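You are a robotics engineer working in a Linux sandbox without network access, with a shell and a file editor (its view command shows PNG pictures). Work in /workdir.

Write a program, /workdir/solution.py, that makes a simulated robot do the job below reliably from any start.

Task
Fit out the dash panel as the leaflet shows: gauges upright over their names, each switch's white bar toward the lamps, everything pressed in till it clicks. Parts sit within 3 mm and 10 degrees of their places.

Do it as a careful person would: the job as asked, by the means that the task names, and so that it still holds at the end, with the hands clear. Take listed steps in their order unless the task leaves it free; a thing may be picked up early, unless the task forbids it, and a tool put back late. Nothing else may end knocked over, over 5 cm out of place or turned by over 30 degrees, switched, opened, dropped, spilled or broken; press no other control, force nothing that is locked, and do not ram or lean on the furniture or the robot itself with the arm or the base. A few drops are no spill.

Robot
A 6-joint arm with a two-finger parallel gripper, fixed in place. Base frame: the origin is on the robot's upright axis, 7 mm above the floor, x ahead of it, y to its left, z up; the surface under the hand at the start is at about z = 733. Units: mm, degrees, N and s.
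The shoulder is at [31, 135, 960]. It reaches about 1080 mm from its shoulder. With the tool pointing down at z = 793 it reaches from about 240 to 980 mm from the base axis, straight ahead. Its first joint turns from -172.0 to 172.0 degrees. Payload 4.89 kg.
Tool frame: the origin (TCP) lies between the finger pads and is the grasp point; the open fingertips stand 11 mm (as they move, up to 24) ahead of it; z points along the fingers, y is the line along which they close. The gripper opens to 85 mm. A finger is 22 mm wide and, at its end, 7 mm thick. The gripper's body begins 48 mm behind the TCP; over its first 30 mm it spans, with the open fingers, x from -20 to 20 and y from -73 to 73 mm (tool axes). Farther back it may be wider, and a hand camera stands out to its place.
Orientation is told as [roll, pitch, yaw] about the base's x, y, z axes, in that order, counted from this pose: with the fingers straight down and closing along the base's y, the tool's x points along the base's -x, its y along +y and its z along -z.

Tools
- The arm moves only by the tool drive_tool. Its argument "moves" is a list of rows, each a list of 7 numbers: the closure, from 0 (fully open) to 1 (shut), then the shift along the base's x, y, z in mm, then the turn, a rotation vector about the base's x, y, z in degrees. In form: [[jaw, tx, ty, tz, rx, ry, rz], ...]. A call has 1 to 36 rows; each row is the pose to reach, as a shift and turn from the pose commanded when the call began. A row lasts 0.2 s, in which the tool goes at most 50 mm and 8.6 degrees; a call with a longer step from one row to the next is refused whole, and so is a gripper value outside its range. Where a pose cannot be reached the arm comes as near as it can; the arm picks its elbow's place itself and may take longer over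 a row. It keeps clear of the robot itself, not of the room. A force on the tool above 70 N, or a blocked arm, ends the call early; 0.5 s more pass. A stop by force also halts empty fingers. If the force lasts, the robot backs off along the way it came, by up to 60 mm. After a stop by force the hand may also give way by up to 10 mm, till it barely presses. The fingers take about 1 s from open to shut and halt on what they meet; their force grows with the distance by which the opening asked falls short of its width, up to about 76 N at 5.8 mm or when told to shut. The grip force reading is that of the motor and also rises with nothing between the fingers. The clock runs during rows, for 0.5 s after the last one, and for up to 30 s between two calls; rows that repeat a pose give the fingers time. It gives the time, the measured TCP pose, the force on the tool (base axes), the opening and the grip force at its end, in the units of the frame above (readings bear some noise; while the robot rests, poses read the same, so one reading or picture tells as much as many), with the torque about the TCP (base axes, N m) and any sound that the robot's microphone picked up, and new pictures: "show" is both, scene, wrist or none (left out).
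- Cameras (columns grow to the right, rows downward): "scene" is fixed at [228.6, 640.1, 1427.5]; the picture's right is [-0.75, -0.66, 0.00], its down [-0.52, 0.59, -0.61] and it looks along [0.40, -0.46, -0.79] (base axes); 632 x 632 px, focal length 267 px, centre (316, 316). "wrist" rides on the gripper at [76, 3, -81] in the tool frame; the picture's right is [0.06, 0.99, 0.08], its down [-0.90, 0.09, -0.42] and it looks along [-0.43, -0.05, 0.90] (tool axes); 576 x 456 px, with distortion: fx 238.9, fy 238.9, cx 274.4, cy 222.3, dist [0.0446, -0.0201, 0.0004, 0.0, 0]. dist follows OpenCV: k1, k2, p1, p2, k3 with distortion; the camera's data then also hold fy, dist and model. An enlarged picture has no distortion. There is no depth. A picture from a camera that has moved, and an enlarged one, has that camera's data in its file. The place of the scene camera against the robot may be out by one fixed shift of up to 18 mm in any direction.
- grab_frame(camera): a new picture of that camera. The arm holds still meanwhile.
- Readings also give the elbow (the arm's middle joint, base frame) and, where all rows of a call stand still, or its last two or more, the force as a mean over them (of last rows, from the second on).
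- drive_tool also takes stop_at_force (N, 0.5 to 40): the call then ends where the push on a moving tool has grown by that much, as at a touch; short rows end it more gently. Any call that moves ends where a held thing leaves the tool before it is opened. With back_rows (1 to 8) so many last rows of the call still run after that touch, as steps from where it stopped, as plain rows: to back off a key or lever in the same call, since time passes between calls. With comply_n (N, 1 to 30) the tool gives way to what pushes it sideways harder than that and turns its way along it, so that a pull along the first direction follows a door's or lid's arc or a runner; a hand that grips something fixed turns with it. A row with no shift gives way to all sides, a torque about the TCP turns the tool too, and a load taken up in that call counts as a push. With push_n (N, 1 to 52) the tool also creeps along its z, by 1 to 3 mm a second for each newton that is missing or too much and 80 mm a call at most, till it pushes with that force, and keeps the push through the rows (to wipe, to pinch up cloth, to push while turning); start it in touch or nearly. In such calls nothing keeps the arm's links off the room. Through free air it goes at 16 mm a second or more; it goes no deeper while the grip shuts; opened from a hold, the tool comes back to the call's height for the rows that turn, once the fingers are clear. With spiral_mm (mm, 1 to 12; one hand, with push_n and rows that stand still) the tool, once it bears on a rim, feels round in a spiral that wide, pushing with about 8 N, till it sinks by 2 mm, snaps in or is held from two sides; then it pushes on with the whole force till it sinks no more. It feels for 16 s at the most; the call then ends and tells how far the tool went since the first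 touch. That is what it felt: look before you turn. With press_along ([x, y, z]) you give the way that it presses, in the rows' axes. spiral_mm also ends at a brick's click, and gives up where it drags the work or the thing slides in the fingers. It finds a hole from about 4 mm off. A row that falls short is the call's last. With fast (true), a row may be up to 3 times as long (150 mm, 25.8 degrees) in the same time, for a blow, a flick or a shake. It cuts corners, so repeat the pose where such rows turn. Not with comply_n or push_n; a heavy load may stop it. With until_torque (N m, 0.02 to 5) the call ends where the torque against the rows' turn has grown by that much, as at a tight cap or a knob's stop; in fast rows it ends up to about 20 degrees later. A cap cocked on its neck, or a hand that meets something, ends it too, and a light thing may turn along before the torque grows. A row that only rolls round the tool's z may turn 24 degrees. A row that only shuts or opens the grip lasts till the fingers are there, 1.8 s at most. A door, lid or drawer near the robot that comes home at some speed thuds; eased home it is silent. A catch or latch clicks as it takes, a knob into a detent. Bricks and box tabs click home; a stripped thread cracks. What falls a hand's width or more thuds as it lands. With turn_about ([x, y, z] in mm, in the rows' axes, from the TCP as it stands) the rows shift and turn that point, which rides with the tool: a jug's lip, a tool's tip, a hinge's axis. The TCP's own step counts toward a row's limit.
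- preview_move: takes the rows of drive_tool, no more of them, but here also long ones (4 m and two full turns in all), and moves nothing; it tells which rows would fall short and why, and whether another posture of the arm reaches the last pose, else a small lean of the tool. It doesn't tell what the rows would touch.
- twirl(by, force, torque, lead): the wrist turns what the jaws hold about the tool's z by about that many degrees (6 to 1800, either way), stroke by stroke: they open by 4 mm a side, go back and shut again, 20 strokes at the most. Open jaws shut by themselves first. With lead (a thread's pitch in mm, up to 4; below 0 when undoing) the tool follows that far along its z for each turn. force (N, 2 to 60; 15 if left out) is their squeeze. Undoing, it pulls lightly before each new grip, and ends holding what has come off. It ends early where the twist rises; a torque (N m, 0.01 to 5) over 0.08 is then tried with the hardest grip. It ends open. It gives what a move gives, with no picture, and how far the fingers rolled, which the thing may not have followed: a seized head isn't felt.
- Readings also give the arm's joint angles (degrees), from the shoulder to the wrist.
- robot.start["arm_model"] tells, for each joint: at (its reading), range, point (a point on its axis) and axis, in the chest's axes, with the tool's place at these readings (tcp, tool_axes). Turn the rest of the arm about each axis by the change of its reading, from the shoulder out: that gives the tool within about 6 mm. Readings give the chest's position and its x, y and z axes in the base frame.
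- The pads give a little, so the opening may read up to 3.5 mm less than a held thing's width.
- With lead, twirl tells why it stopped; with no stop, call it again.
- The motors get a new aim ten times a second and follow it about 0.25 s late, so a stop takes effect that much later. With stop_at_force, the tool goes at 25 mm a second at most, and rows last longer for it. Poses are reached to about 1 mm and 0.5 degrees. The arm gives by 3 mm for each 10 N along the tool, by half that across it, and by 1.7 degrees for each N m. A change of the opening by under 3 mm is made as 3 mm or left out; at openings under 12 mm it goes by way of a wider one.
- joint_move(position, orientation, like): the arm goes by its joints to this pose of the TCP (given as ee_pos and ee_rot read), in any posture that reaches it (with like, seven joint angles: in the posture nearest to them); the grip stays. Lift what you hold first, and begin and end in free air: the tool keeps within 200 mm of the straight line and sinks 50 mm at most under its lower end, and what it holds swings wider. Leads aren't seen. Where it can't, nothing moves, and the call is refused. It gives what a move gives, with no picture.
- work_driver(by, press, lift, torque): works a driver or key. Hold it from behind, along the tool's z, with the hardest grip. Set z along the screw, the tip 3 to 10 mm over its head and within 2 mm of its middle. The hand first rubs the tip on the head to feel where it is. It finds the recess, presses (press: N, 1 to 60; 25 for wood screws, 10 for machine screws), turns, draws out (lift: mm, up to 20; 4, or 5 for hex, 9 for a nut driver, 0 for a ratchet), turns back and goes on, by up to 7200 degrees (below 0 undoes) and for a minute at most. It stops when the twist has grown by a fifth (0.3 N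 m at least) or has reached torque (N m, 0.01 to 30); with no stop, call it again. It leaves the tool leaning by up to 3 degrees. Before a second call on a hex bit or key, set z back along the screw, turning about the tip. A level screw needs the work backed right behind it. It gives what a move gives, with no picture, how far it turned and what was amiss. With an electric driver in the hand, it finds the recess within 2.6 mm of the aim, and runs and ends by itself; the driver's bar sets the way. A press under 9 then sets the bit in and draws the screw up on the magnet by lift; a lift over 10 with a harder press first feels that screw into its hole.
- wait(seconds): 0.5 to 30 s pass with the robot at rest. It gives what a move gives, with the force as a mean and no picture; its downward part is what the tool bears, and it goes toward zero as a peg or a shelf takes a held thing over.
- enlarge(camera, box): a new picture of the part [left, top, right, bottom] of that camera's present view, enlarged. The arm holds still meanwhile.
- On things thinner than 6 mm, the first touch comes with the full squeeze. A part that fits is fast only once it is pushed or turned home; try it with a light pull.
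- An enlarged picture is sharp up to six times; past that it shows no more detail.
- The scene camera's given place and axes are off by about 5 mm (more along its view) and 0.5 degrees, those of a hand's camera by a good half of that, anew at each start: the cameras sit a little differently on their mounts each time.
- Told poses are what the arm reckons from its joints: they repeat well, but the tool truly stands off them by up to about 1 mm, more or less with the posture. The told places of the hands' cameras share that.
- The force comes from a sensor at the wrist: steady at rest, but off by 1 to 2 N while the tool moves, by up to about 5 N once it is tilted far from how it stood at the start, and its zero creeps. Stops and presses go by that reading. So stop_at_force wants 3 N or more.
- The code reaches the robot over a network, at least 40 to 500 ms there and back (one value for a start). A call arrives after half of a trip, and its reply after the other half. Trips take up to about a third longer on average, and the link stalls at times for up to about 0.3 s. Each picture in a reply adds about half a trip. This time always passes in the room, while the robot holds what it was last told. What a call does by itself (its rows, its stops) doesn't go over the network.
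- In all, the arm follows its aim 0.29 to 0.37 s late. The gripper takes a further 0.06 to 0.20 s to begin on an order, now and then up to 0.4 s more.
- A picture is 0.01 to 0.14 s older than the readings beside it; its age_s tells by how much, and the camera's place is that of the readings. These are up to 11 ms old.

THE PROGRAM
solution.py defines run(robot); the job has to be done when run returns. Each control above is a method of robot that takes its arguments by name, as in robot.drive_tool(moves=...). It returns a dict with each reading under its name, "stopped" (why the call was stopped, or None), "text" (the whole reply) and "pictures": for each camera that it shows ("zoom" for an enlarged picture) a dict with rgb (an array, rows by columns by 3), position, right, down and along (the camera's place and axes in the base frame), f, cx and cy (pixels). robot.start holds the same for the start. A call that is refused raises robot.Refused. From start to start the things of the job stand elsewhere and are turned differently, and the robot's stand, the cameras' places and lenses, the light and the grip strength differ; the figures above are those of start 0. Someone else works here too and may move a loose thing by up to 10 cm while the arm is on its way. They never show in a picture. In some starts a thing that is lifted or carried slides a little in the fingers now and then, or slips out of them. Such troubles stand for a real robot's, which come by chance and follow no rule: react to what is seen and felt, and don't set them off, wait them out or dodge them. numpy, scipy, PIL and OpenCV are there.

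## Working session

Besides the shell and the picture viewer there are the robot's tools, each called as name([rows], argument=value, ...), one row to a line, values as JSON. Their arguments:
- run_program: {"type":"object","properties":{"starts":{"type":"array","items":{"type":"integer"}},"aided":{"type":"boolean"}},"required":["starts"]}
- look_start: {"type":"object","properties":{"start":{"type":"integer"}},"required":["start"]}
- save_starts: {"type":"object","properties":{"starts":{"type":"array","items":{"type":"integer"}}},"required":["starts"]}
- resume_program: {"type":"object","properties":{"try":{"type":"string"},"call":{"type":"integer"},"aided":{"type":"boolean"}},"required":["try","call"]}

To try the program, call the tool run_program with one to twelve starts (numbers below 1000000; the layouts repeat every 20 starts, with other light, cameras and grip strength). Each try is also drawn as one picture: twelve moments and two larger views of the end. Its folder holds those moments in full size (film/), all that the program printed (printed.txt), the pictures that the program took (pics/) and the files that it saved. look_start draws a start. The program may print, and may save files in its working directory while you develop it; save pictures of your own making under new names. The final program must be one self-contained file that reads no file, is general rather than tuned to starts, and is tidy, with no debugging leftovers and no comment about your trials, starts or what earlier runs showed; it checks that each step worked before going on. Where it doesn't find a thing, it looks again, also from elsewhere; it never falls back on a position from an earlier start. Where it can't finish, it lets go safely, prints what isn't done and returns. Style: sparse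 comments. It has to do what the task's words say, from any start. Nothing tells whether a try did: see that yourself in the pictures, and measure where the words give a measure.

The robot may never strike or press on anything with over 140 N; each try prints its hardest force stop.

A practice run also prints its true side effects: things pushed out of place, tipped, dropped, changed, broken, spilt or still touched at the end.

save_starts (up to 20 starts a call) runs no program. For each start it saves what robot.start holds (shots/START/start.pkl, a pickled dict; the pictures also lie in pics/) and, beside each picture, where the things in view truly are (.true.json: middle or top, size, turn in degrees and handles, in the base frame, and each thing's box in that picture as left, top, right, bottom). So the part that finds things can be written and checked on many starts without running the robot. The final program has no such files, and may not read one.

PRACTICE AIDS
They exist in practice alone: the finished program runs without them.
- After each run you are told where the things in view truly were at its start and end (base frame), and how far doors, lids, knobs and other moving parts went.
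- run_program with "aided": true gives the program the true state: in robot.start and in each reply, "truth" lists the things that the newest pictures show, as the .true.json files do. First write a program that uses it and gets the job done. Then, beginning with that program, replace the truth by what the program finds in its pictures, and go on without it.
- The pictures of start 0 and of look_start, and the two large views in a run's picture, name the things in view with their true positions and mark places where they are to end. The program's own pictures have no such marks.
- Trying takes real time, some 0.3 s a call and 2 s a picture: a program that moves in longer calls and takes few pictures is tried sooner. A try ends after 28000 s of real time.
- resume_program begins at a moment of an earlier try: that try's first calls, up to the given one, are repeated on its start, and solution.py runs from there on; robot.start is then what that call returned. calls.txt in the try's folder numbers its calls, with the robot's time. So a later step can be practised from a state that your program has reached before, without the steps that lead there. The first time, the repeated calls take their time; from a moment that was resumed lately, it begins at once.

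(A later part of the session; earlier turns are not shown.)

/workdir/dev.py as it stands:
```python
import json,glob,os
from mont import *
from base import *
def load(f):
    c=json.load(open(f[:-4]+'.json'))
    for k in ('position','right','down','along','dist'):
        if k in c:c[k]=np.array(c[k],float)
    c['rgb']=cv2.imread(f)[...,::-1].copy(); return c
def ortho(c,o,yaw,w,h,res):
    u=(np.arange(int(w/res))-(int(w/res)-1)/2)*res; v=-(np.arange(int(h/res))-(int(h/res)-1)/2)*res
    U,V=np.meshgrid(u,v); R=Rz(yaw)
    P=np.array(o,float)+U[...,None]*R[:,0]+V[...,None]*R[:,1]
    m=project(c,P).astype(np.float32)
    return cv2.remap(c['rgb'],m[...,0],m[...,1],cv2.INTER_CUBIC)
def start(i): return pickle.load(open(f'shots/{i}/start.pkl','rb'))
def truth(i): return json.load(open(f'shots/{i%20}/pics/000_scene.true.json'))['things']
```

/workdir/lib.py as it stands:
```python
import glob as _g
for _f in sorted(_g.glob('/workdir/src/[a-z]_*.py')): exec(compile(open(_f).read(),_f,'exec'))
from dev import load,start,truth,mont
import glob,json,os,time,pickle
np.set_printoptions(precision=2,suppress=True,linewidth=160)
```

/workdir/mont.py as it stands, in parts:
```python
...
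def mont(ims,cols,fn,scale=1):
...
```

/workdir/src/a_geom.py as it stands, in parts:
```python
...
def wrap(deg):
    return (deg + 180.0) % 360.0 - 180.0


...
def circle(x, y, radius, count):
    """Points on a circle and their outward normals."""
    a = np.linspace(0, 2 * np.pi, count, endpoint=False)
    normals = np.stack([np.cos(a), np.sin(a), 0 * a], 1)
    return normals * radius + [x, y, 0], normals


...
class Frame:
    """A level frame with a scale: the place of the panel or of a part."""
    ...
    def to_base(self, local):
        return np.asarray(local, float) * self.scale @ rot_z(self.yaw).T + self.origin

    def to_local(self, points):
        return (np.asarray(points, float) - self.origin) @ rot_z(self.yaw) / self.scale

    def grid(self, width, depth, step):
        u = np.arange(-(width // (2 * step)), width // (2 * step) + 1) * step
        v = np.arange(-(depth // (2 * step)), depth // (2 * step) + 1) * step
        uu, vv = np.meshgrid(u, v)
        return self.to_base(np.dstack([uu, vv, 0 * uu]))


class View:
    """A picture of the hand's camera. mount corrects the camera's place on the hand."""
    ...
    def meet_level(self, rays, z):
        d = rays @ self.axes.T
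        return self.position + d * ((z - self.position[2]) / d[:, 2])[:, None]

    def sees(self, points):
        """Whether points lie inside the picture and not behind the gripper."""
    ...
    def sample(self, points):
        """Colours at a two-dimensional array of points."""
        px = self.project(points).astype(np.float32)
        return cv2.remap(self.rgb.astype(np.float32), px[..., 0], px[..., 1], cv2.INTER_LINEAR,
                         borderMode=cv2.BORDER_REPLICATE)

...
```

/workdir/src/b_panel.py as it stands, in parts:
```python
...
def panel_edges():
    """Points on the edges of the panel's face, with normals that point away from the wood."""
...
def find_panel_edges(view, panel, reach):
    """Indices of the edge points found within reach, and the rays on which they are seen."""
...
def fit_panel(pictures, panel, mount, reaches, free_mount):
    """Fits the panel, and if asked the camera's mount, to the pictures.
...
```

```bash
cd /workdir; sed 's/| None \[\]//; s/, /,/g' runs/006_start0/printed.txt | awk '{ if ($1=="d" && $0!~/heard/ && (NR%2)) next; print }' | head -105
```

```text
0.6995763182640076 Frame(origin=array([722.04,257.89,803.  ]),yaw=-85.93177937689289,scale=0.98)
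Frame(origin=array([723.72,257.64,803.91]),yaw=np.float64(-85.84512738318621),scale=np.float64(0.9850459906007569)) [ 2.01  2.   -3.4   0.04 -0.3  -0.18] 0.6617990654205608
aim [723.72 257.64 843.91] [723.9,257.4,844.7] [-0.1,0.2,3.9] F [0.0,0.0,0.4] g 0.0 57.6 
corr [723.3,258.3,843.6] [0.0,0.2,4.3] F [0.5,0.0,0.5] g 0.0 57.7 
corr [723.8,257.4,843.8] [0.3,-0.2,4.3] F [0.5,0.3,0.5] g 0.0 58.0 
corr [724.0,257.5,843.9] [0.0,0.2,3.8] F [0.4,-0.1,0.5] g 0.0 57.4 
touch [724.1,257.1,821.9] [0.0,0.2,3.8] F [0.5,0.3,0.5] g 0.0 57.8 | stopped in row 25: the force on the tool changed by as much as was asked; the commanded pose now lies on the row's line,as far along as the tool got ["stopped in row 25: the force on the tool changed by as much as was asked; the commanded pose now lies on the row's line,as far along as the tool got"]
hold [724.1,257.1,821.9] [0.0,0.2,3.8] F [0.32,0.39,0.54] g 0.0 57.3 
dn [724.1,257.1,821.8] [0.0,0.1,3.8] F [0.03,0.36,2.9] g 0.0 58.1 
dn [724.1,257.1,821.8] [0.0,0.1,3.8] F [-0.52,0.27,5.09] g 0.0 57.7 
dn [724.0,257.1,821.8] [0.0,0.1,3.8] F [-1.08,0.15,7.24] g 0.0 57.3 
up [724.1,257.1,821.8] [0.0,0.1,3.8] F [-0.43,0.28,5.17] g 0.0 58.0 
up [724.1,257.1,821.8] [0.0,0.1,3.8] F [0.09,0.41,3.24] g 0.0 58.2 
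up [724.0,257.1,821.9] [0.0,0.2,3.8] F [0.42,0.43,0.85] g 0.0 58.1 
up [723.9,257.4,822.8] [0.0,0.2,3.8] F [0.11,0.29,0.15] g 0.0 57.6 
up [724.0,257.1,823.9] [0.0,0.2,3.8] F [0.25,-0.01,0.01] g 0.0 58.1 
up [723.9,257.4,824.6] [0.0,0.2,3.8] F [0.38,-0.13,-0.05] g 0.0 57.8 
gap20 [723.3,257.3,864.7] [-0.4,-0.1,3.8] F [0.35,0.47,-0.08] g 20.1 0.1 
gap30 [723.4,257.3,864.7] [-0.4,-0.1,3.8] F [0.21,0.49,-0.15] g 30.0 0.1 
gap40 [723.3,257.3,864.7] [-0.4,-0.1,3.8] F [0.21,0.48,-0.19] g 39.9 0.0 
gap60 [723.4,257.3,864.7] [-0.4,-0.1,3.8] F [0.19,0.49,-0.18] g 60.0 0.1 
gap70 [723.4,257.3,864.7] [-0.4,-0.1,3.8] F [0.2,0.53,-0.17] g 69.9 0.0 
gap85 [723.3,257.3,864.7] [-0.4,-0.1,3.8] F [0.18,0.54,-0.17] g 84.9 0.1 
table [591.1,247.4,756.7] [0.0,0.1,4.3] F [0.4,0.3,0.8] g 0.0 58.6 | stopped in row 21: the force on the tool changed by as much as was asked; the commanded pose now lies on the row's line,as far along as the tool got ["stopped in row 21: the force on the tool changed by as much as was asked; the commanded pose now lies on the row's line,as far along as the tool got"]
hold [591.2,247.4,756.7] [0.0,0.1,4.3] F [0.3,0.38,0.87] g 0.0 58.5 
dn [591.1,247.4,756.7] [0.0,0.0,4.3] F [-0.95,0.11,5.56] g 0.0 58.5 
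table [591.0,247.4,756.8] [0.4,0.4,4.3] F [0.0,0.2,0.5] g 24.0 0.1 | stopped in row 15: the force on the tool changed by as much as was asked; the commanded pose now lies on the row's line,as far along as the tool got ["stopped in row 15: the force on the tool changed by as much as was asked; the commanded pose now lies on the row's line,as far along as the tool got"]
hold [591.1,247.4,756.8] [0.4,0.4,4.3] F [-0.12,0.18,0.11] g 24.0 0.0 
table [591.1,247.5,752.4] [0.3,0.4,4.3] F [-0.2,0.6,1.0] g 57.9 0.3 | stopped in row 23: the force on the tool changed by as much as was asked; the commanded pose now lies on the row's line,as far along as the tool got ["stopped in row 23: the force on the tool changed by as much as was asked; the commanded pose now lies on the row's line,as far along as the tool got"]
hold [591.2,247.5,752.4] [0.4,0.4,4.3] F [0.2,0.58,0.79] g 57.9 0.5 
table [591.1,247.6,743.9] [0.3,0.3,4.3] F [-0.1,0.4,1.1] g 84.9 0.1 | stopped in row 28: the force on the tool changed by as much as was asked; the commanded pose now lies on the row's line,as far along as the tool got ["stopped in row 28: the force on the tool changed by as much as was asked; the commanded pose now lies on the row's line,as far along as the tool got"]
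hold [591.2,247.5,744.0] [0.3,0.3,4.3] F [-0.12,0.34,1.1] g 84.9 0.1 
volts grip [643.5,634.7,784.2] [0.1,-0.2,-14.1] F [0.12,0.13,0.55] g 57.3 72.5 
over [781.2  146.26 803.91] z0 857.5 [781.6,146.5,861.6] [-0.4,0.1,4.2] F [0.9,0.2,-1.2] g 57.3 72.6 
 d 0.2 [781.8,146.4,857.3] [-0.2,0.1,4.2] F [0.34,0.29,-1.01] g 57.3 72.8 
 d 4.3 [781.8,146.4,853.2] [-0.2,0.1,4.2] F [0.16,0.17,-1.05] g 57.3 72.4 
 d 8.1 [781.8,146.3,849.4] [-0.2,0.1,4.2] F [0.41,0.17,-1.08] g 57.3 72.7 
 d 12.0 [781.8,146.4,845.5] [-0.2,0.1,4.2] F [0.17,0.08,-1.01] g 57.3 72.9 
 d 16.0 [782.1,146.2,841.5] [-0.2,0.1,4.2] F [0.09,0.25,-0.68] g 57.3 72.7 
 d 20.1 [781.9,146.2,837.4] [-0.2,0.1,4.2] F [0.41,0.56,-1.02] g 57.3 72.8 
 d 24.0 [782.0,146.2,833.5] [-0.2,0.1,4.2] F [0.28,0.35,-0.68] g 57.3 73.4 
 d 28.4 [781.2,146.9,829.1] [-0.2,0.1,4.2] F [0.23,0.43,-0.64] g 57.3 72.8 
 d 32.2 [781.2,147.0,825.3] [-0.2,0.1,4.2] F [0.19,0.33,-0.84] g 57.3 72.6 
 d 36.0 [781.5,146.9,821.5] [-0.2,0.1,4.2] F [-0.14,0.13,-0.87] g 57.3 72.3 
 d 39.6 [781.1,146.4,817.9] [-0.2,0.0,4.2] F [-0.39,0.05,-0.38] g 57.3 72.8 
 d 39.8 [781.1,146.4,817.7] [0.0,0.0,4.3] F [-2.31,-0.18,8.16] g 57.3 72.3 
 d 39.8 [781.1,146.4,817.7] [0.0,0.0,4.3] F [-4.45,-0.28,15.96] g 57.3 73.1 
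 d 39.8 [781.1,146.4,817.7] [0.0,-0.1,4.3] F [-6.64,-0.41,24.05] g 57.3 73.0 
 d 39.8 [781.1,146.4,817.7] [0.0,-0.1,4.3] F [-8.91,-0.5,32.09] g 57.3 73.0 
back [781.1,146.4,817.7] [0.0,0.0,4.3] F [-2.59,-0.18,9.39] g 57.3 73.1 
open [781.1,146.4,817.8] [0.0,0.0,4.3] F [0.19,0.25,0.7] g 66.9 0.1 
red warn grip [838.3,33.4,787.8] [0.1,-0.3,-49.2] F [0.03,-0.03,1.75] g 20.1 75.6 
over [703.06 283.8  803.91] z0 851.0 [702.9,283.5,854.7] [0.0,0.0,4.5] F [0.1,-0.1,0.6] g 19.5 75.6 
 d 0.2 [703.0,283.5,850.8] [0.0,0.0,4.5] F [-0.06,0.08,0.07] g 19.5 75.3 
 d 4.2 [703.2,283.8,846.8] [0.0,0.0,4.5] F [0.22,-0.27,0.35] g 19.5 75.9 
 d 8.2 [703.2,283.7,842.8] [0.0,0.0,4.5] F [0.28,-0.25,0.52] g 19.5 75.3 
 d 11.9 [703.2,283.7,839.1] [0.0,0.0,4.5] F [-0.14,-0.13,0.49] g 19.5 76.0 
 d 16.1 [703.0,283.6,834.9] [0.0,0.0,4.5] F [-0.33,-0.23,0.08] g 19.5 75.3 
 d 20.1 [703.0,283.8,830.9] [0.0,0.0,4.5] F [0.01,0.22,0.18] g 19.5 76.1 
 d 24.1 [702.9,283.7,826.9] [0.0,0.0,4.5] F [-0.31,-0.23,0.25] g 19.5 75.8 
 d 24.4 [702.9,283.7,826.6] [0.0,-0.1,4.5] F [-1.79,-0.65,6.3] g 19.5 75.5 
 d 25.2 [702.5,283.7,825.8] [0.0,-0.2,4.5] F [-6.33,-1.81,13.37] g 19.5 75.8 | None ['heard: snap']
 d 25.2 [702.5,283.7,825.8] [0.0,-0.2,4.5] F [-10.86,-1.95,22.06] g 19.5 75.3 
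 d 25.2 [702.5,283.7,825.8] [0.0,-0.1,4.4] F [-12.92,-2.56,30.49] g 19.5 75.8 
 d 25.2 [702.5,283.7,825.8] [0.0,-0.2,4.4] F [-15.04,-3.1,38.91] g 19.5 75.5 
 d 25.2 [702.5,283.7,825.8] [0.0,-0.2,4.4] F [-17.18,-3.67,47.27] g 19.5 76.2 
 d 25.2 [702.5,283.7,825.8] [0.0,-0.2,4.5] F [-19.3,-4.24,55.59] g 19.5 75.6 
back [702.5,283.7,825.8] [0.0,-0.2,4.4] F [-11.84,-4.35,32.87] g 19.5 76.0 
open [702.5,283.7,825.8] [0.0,-0.2,4.4] F [0.09,-0.22,0.66] g 30.9 0.1 
red rock grip [620.9,-151.1,778.2] [0.1,0.0,14.3] F [-0.2,0.05,0.83] g 23.7 75.8 
over [657.41 252.83 803.91] z0 849.9 [657.4,252.3,854.2] [0.3,0.1,4.2] F [0.8,0.0,0.4] g 23.7 75.6 
 d -0.0 [657.4,252.3,849.9] [0.3,0.1,4.2] F [0.2,0.41,0.24] g 23.7 75.6 
 d 4.0 [657.3,252.4,845.9] [0.3,0.1,4.2] F [0.0,0.18,0.27] g 23.7 75.8 
 d 8.4 [657.6,252.6,841.5] [0.3,0.1,4.2] F [0.42,-0.13,0.49] g 23.7 75.4 
 d 12.3 [657.6,252.4,837.6] [0.3,0.1,4.2] F [0.38,0.09,-0.12] g 23.7 75.4 
 d 16.2 [657.6,252.3,833.7] [0.3,0.1,4.2] F [0.25,-0.15,0.5] g 23.7 75.3 
 d 20.3 [657.7,252.3,829.6] [0.3,0.1,4.2] F [0.15,0.0,0.7] g 23.7 75.6 
 d 23.9 [657.8,252.4,826.0] [0.3,0.1,4.2] F [-0.33,-0.08,0.93] g 23.7 76.2 
 d 24.0 [658.1,252.5,825.9] [0.3,0.1,4.2] F [-2.05,-0.49,9.1] g 23.7 75.6 
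 d 24.1 [658.1,252.5,825.8] [0.3,0.1,4.1] F [-4.88,-1.07,18.02] g 23.7 75.8 
 d 24.1 [658.1,252.5,825.8] [0.3,0.1,4.1] F [-7.17,-1.56,26.85] g 23.7 76.0 
 d 24.2 [658.2,252.7,825.7] [0.0,0.2,4.1] F [-9.75,-1.93,35.23] g 23.7 75.7 
 d 25.2 [657.7,252.7,824.7] [0.1,0.1,4.1] F [-11.7,-2.98,42.76] g 23.7 75.4 | None ['heard: snap']
 d 25.2 [657.7,252.7,824.7] [0.1,0.1,4.1] F [-13.59,-3.3,51.26] g 23.7 75.9 
back [657.8,252.7,824.7] [0.1,0.1,4.1] F [-8.15,-2.13,30.16] g 23.7 76.4 
open [657.7,252.7,824.8] [0.1,0.1,4.1] F [0.15,-0.11,0.88] g 33.9 0.0 
cream grip [589.9,488.8,764.9] [0.0,-0.1,0.0] F [0.0,-0.15,0.79] g 25.2 75.3 
over [654.01 394.8  803.91] z0 858.7 [653.8,395.1,862.7] [0.0,0.2,4.2] F [0.1,-0.4,0.6] g 25.2 75.2 
 d -2.1 [653.6,395.3,860.8] [0.0,0.2,4.2] F [0.24,0.03,0.41] g 25.2 75.5 
 d 1.9 [653.5,395.3,856.8] [0.0,0.2,4.2] F [0.36,-0.05,0.24] g 25.2 76.2 
 d 6.0 [653.7,395.2,852.7] [0.0,0.2,4.2] F [0.34,-0.3,0.54] g 25.2 75.1 
 d 10.1 [653.5,395.2,848.6] [0.0,0.2,4.2] F [0.58,-0.41,0.62] g 25.2 76.1 
 d 13.9 [653.7,394.9,844.8] [0.0,0.2,4.2] F [0.27,-0.57,1.46] g 25.2 75.9 
 d 15.9 [654.3,393.8,842.8] [-0.3,0.1,4.2] F [0.87,-3.49,5.15] g 25.2 75.7 
 d 21.9 [654.2,393.2,836.8] [-0.4,0.2,4.2] F [0.64,-5.22,2.48] g 25.2 75.6 
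 d 24.3 [654.3,393.3,834.4] [-0.3,0.2,4.2] F [0.38,-6.46,5.78] g 25.2 75.6 
 d 24.4 [654.3,393.3,834.3] [-0.3,0.1,4.2] F [-1.69,-7.34,13.88] g 25.2 75.9 
 d 24.5 [654.3,393.3,834.2] [-0.3,0.1,4.2] F [-3.39,-8.12,20.45] g 25.2 75.8 
 d 24.6 [654.3,393.3,834.1] [-0.3,0.0,4.2] F [-5.49,-9.1,28.61] g 25.2 75.5 
 d 25.7 [654.3,393.0,833.0] [-0.3,0.0,4.2] F [-7.15,-10.63,35.03] g 25.2 75.9 | None ['heard: snap']
 d 25.7 [654.3,393.0,833.0] [-0.2,-0.1,4.2] F [-9.04,-10.8,42.84] g 25.2 75.8 
 d 25.8 [654.3,393.0,832.9] [-0.2,-0.1,4.2] F [-11.13,-11.68,50.97] g 25.2 75.1 
 d 25.8 [654.3,393.0,832.9] [-0.2,-0.2,4.2] F [-13.28,-12.74,59.12] g 25.2 75.7 
back [654.4,393.0,832.9] [-0.2,-0.1,4.2] F [-8.04,-10.36,37.22] g 25.2 75.4 
open [654.4,392.9,832.9] [-0.1,-0.2,4.3] F [0.24,-0.28,1.0] g 36.3 0.2 
```

```bash
cd /workdir; df -h . | tail -1; ls runs/006_start0; cat > fitmodel.py <<'E'
import lib
from lib import *
def setm(m):
    lib.PANEL_SIZE=(m[0],m[1]); lib.GAUGE_SEATS=[(m[2]*i,m[3]) for i in (-1.5,-.5,.5,1.5)]
    lib.LAMP_SEATS=[(m[4]*i,m[5]) for i in (-1.5,-.5,.5,1.5)]; lib.SWITCH_SEATS=[(m[6]*i,m[7]) for i in range(-2,3)]
    lib.GAUGE_HOLE,lib.LAMP_HOLE,lib.SWITCH_HOLE=m[8],m[9],(m[10],m[11])
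def fitm(pics,x,m):
    for reach in (4,3,2,1.5,1.5):
        setm(m); n0=len(panel_edges()[0])
        E=[find_panel_edges(View(p,x[5:]),Frame(x[:3],x[3],x[4]),reach) for p in pics]
        P0,N=panel_edges(); J=[]
        for k in range(12):
            d=np.zeros(12);d[k]=1e-6;setm(m+d);J.append((panel_edges()[0]-P0)/1e-6)
        J=np.array(J)
        def res(q):
            xx=np.r_[q[0],q[1],x[2],q[2],x[4],q[3:9]]; P=P0+np.tensordot(q[9:]-m,J,1); f=Frame(xx[:3],xx[3],xx[4])
            return np.concatenate([((f.to_local(View(p,xx[5:]).meet_level(r,xx[2]))-P[i])*N[i]).sum(1) for p,(i,r) in zip(pics,E)])
        s=least_squares(res,np.r_[x[0],x[1],x[3],x[5:],m],loss='cauchy',f_scale=reach/5,x_scale='jac');q=s.x
        x=np.r_[q[0],q[1],x[2],q[2],x[4],q[3:9]];m=q[9:]
    return x,m,s.fun,E
if __name__=='__main__':
    pics=pickle.load(open('runs/006_start0/cal.pkl','rb'))[1:]
    x,m,r,E=fitm(pics,np.r_[723.7,257.6,797.9,-85.85,.988,2,4,2,0,-.3,-.2],np.array([340.1,197,78,50,56,-19,46,-67.5,52.2,16,19.4,28.8]))
    print(x,m);k=0
    for i,_ in E: print(len(i),np.median(abs(r[k:k+len(i)])),np.mean(abs(r[k:k+len(i)])<.5));k+=len(i)
E
python3 fitmodel.py; python3 -c "
from lib import *
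PP=[(721,258,-86),(710,268,-85),(700,234,-88),(752,131,-95),(736,223,-90),(754,164,-93),(728,131,-95),(764,186,-92),(610,-458,-142),(740,176,-91),(729,217,-90),(731,171,-93),(734,160,-93),(735,123,-96),(762,137,-96),(720,191,-90),(767,133,-97),(735,126,-96),(745,140,-97),(707,250,-85)]
D={}
for i,p in enumerate(PP):
    f=Frame(np.r_[p[:2],0.],p[2])
    for t in truth(i): D.setdefault(t['name'].split()[-1],[]).append([*f.to_local(t['centre'])[:2],abs(f.to_local(t['centre'])[0]),wrap(t['yaw']-p[2]),np.hypot(*t['centre'][:2])])
for k,v in D.items(): print(k,np.min(v,0).round(),np.max(v,0).round())
"
```

```text
/dev/vda        252G  1.5G   80G   2% /
cal.pkl
calls.txt
film
film.png
hand.pkl
pics
printed.txt
solution.py
gauge [-413. -168.  158.  -74.  672.] [-158.  176.  413.   66. 1067.]
lamp [ 227.   18.  227. -175.  771.] [455. 189. 455. 171. 937.]
switch [-406. -215.  182. -177.  523.] [469.  59. 469. 178. 898.]
knob [-395. -221.  166.  -47.  536.] [440.   2. 440.  47. 827.]
block [326.  46. 326. -19. 781.] [378. 138. 378.  17. 885.]Traceback (most recent call last):
  File "/workdir/fitmodel.py", line 23, in <module>
    x,m,r,E=fitm(pics,np.r_[723.7,257.6,797.9,-85.85,.988,2,4,2,0,-.3,-.2],np.array([340.1,197,78,50,56,-19,46,-67.5,52.2,16,19.4,28.8]))
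            ~~~~^^^^^^^^^^^^^^^^^^^^^^^^^^^^^^^^^^^^^^^^^^^^^^^^^^^^^^^^^^^^^^^^^^^^^^^^^^^^^^^^^^^^^^^^^^^^^^^^^^^^^^^^^^^^^^^^^^^^^^^^^
  File "/workdir/fitmodel.py", line 10, in fitm
    E=[find_panel_edges(View(p,x[5:]),Frame(x[:3],x[3],x[4]),reach) for p in pics]
       ~~~~~~~~~~~~~~~~^^^^^^^^^^^^^^^^^^^^^^^^^^^^^^^^^^^^^^^^^^^^
  File "/workdir/src/b_panel.py", line 51, in find_panel_edges
    colours = view.profiles(points, normals, offsets, 0.8)
  File "/workdir/src/a_geom.py", line 146, in profiles
    return np.mean([self.sample(lines + k * side) for k in (-1, 0, 1)], 0)
                    ~~~~~~~~~~~^^^^^^^^^^^^^^^^^^
  File "/workdir/src/a_geom.py", line 139, in sample
    return cv2.remap(self.rgb.astype(np.float32), px[..., 0], px[..., 1], cv2.INTER_LINEAR,
           ~~~~~~~~~^^^^^^^^^^^^^^^^^^^^^^^^^^^^^^^^^^^^^^^^^^^^^^^^^^^^^^^^^^^^^^^^^^^^^^^
                     borderMode=cv2.BORDER_REPLICATE)
                     ^^^^^^^^^^^^^^^^^^^^^^^^^^^^^^^^
cv2.error: OpenCV(4.12.0) /io/opencv/modules/imgproc/src/imgwarp.cpp:1713: error: (-215:Assertion failed) dst.cols < SHRT_MAX && dst.rows < SHRT_MAX && src.cols < SHRT_MAX && src.rows < SHRT_MAX in function 'remap'
```

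```bash
cd /workdir; cat > showfit.py <<'E'
from lib import *
import lib
def showfit(pics,panel,mount,fn,res=.4,reach=2,cols=2):
    ims=[]
    for p in pics:
        v=View(p,mount); g=panel.grid(370,220,res); im=v.sample(g)*np.where(v.sees(g),1.3,.5)[...,None]; im=im.clip(0,255).astype(np.uint8).copy()
        P,N=lib.panel_edges(); c=(np.array(im.shape[1::-1])-1)/2
        for q in P: x,y=(q[:2]/res+c).round().astype(int); im[y,x]=(0,255,0)
        i,r=find_panel_edges(v,panel,reach); L=panel.to_local(v.meet_level(r,panel.origin[2]))
        for q,e in zip(L,((L-P[i])*N[i]).sum(1)):
            if abs(e)>.5: cv2.circle(im,tuple(int(a) for a in (q[:2]/res+c).round()),1,(255,0,255),-1)
        ims.append(im[::-1])
    mont(ims,cols,fn)
if __name__=='__main__':
    pics=pickle.load(open('runs/006_start0/cal.pkl','rb'))
    panel,mount,ok=fit_panel(pics[1:],Frame(np.r_[723.7,257.6,803.9],-85.85,.985),np.r_[2,2,-3.4,0,-.3,-.2],(4,2,1.5),True);print(panel,mount,ok)
    showfit(pics[1:5],panel,mount,'v/a.png')
E
python3 showfit.py
```

```text
Frame(origin=array([723.71, 257.65, 803.53]), yaw=np.float64(-85.85420910833639), scale=np.float64(0.9852863325703065)) [ 2.06  1.75 -3.11  0.02 -0.31 -0.16] 0.7244212098581031
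```

View /workdir/v/a.png

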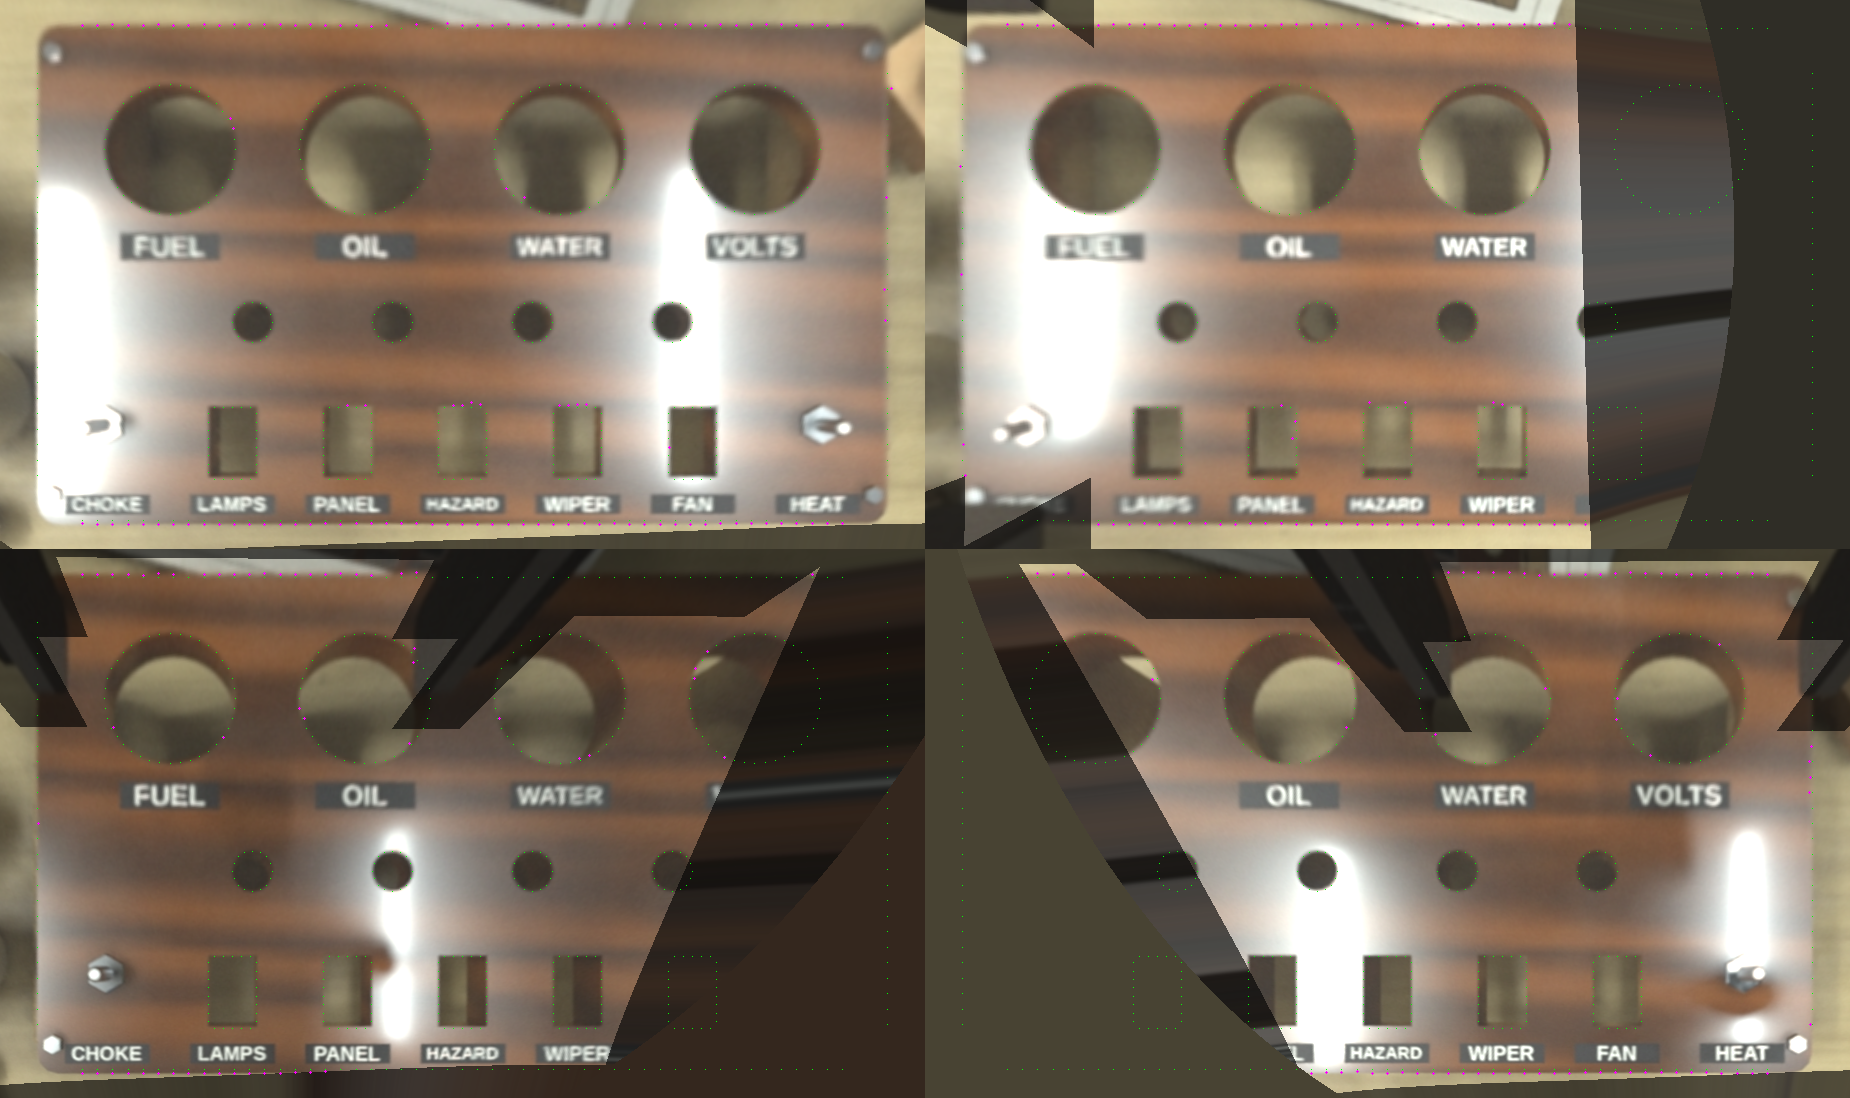

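```bash
cd /workdir; sed -i 's/340.1,197,/340.1,200,/; s/for p,(i,r) in zip(pics,E)\])/for p,(i,r) in zip(pics,E)]+[0.05*(q[9:]-m)])/; s/,x_scale=.jac.);q/);q/; s/for reach in (4,3,2,1.5,1.5)/for reach in (2,1.5,1.5,1)/; s/.988,2,4,2,0/.986,2.5,4.1,2,0/' fitmodel.py; python3 fitmodel.py; python3 -c "
from lib import *
H=pickle.load(open('runs/006_start0/hand.pkl','rb'))
mont([H[i]['rgb'] for i in (0,3,6,9,1,4,7,10)],4,'v/a.png',.8)"
```

```text
[723.79 257.73 797.9  -85.75   0.99   2.1    4.43   4.37  -0.08  -0.28  -0.22] [339.71 199.5   77.01  49.42  55.83 -18.52  45.91 -66.9   53.39  16.37  19.33  28.47]
212 0.30754208002916483 0.6273584905660378
143 0.17066175444706033 0.7272727272727273
133 0.235237383317223 0.7368421052631579
107 0.20808993107420548 0.6915887850467289
155 0.10216434351092119 0.7612903225806451
```

View /workdir/v/a.png

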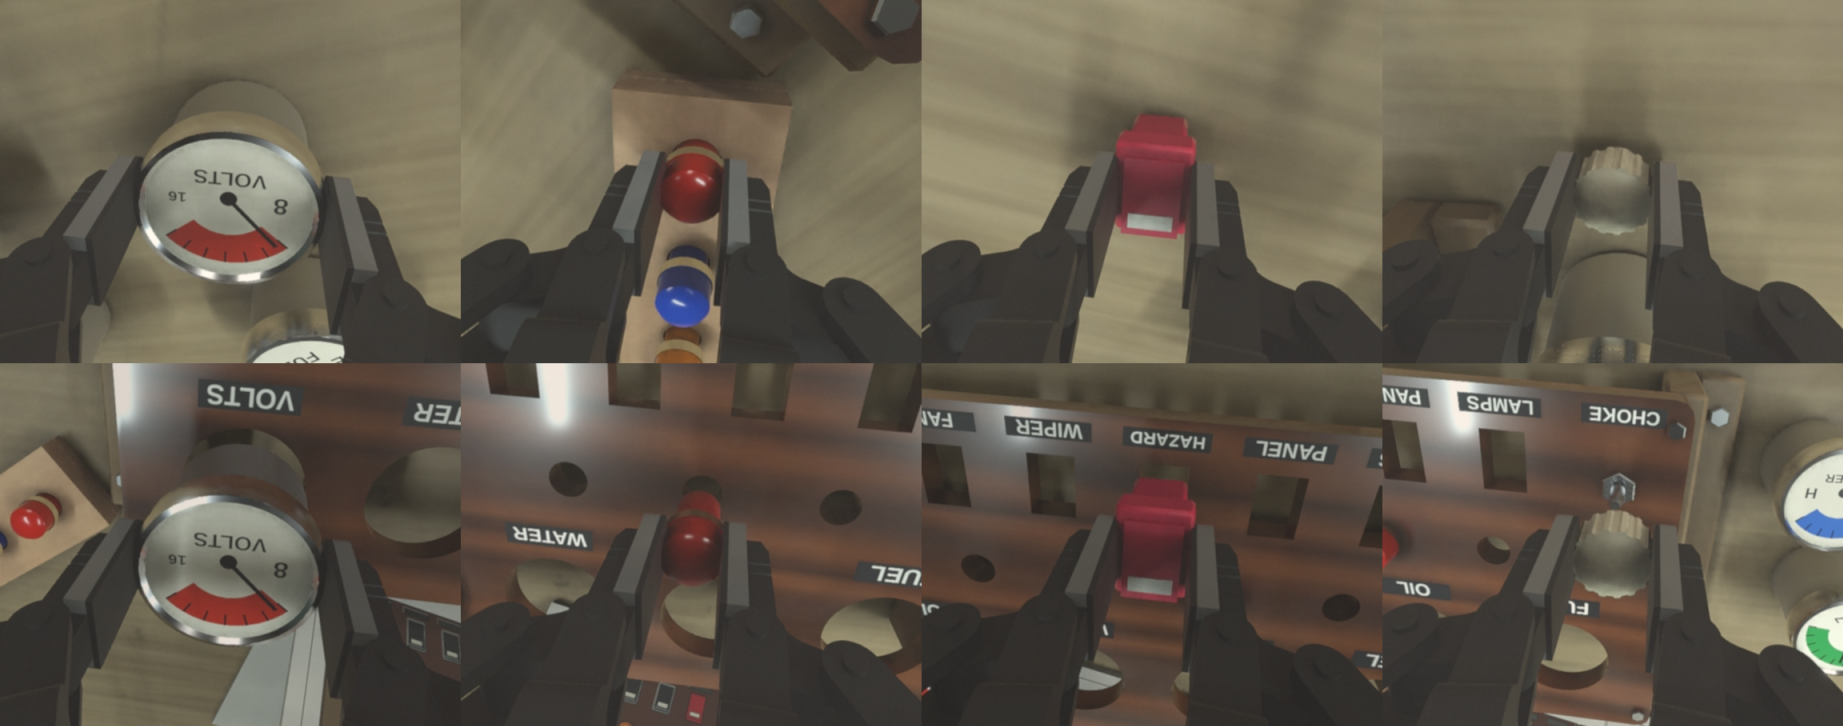

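```bash
cd /workdir; sed -i 's/.986,2.5,4.1,2,0/.986,2.5,-.64,1.93,0/' fitmodel.py; python3 fitmodel.py; python3 -c "
from lib import *
pics=pickle.load(open('runs/006_start0/cal.pkl','rb'));H=pickle.load(open('runs/006_start0/hand.pkl','rb'))
import lib; lib.PANEL_SIZE=(340,200)
panel,mount,ok=fit_panel(pics[1:],Frame(np.r_[723.7,257.6,797.9],-85.85,.986),np.r_[2.5,-.64,1.93,0,-.3,-.2],(2,1.5),False);print(panel,ok)
ims=[]
for p,x in ((pics[3],-142),(H[10],-142),(pics[2],-142),(pics[4],142)):
  for z in (0,16,18,20):
    f=Frame(panel.to_base([x,-60,z]),panel.yaw,panel.scale); im=View(p,mount).sample(f.grid(30,30,.125)).astype(np.uint8).copy(); im[120,::2]=(0,255,0);im[::2,120]=(0,255,0); ims.append(im[::-1])
mont(ims,8,'v/a.png',.9)
"
```

```text
[723.74 257.65 797.9  -85.82   0.99   2.52  -0.72   1.92  -0.01  -0.31  -0.18] [339.66 199.52  77.89  49.92  55.88 -18.99  45.91 -66.88  52.3   15.88  19.31  28.4 ]
388 0.13399756632369747 0.9510309278350515
267 0.11363241976132343 0.9662921348314607
259 0.10217452085480261 0.9343629343629344
261 0.10329882681105218 0.9655172413793104
280 0.14014891405750518 0.9035714285714286
Frame(origin=array([723.78, 257.66, 797.91]), yaw=np.float64(-85.79504545631995), scale=np.float64(0.9843215708285477)) 0.9234073013600572
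```

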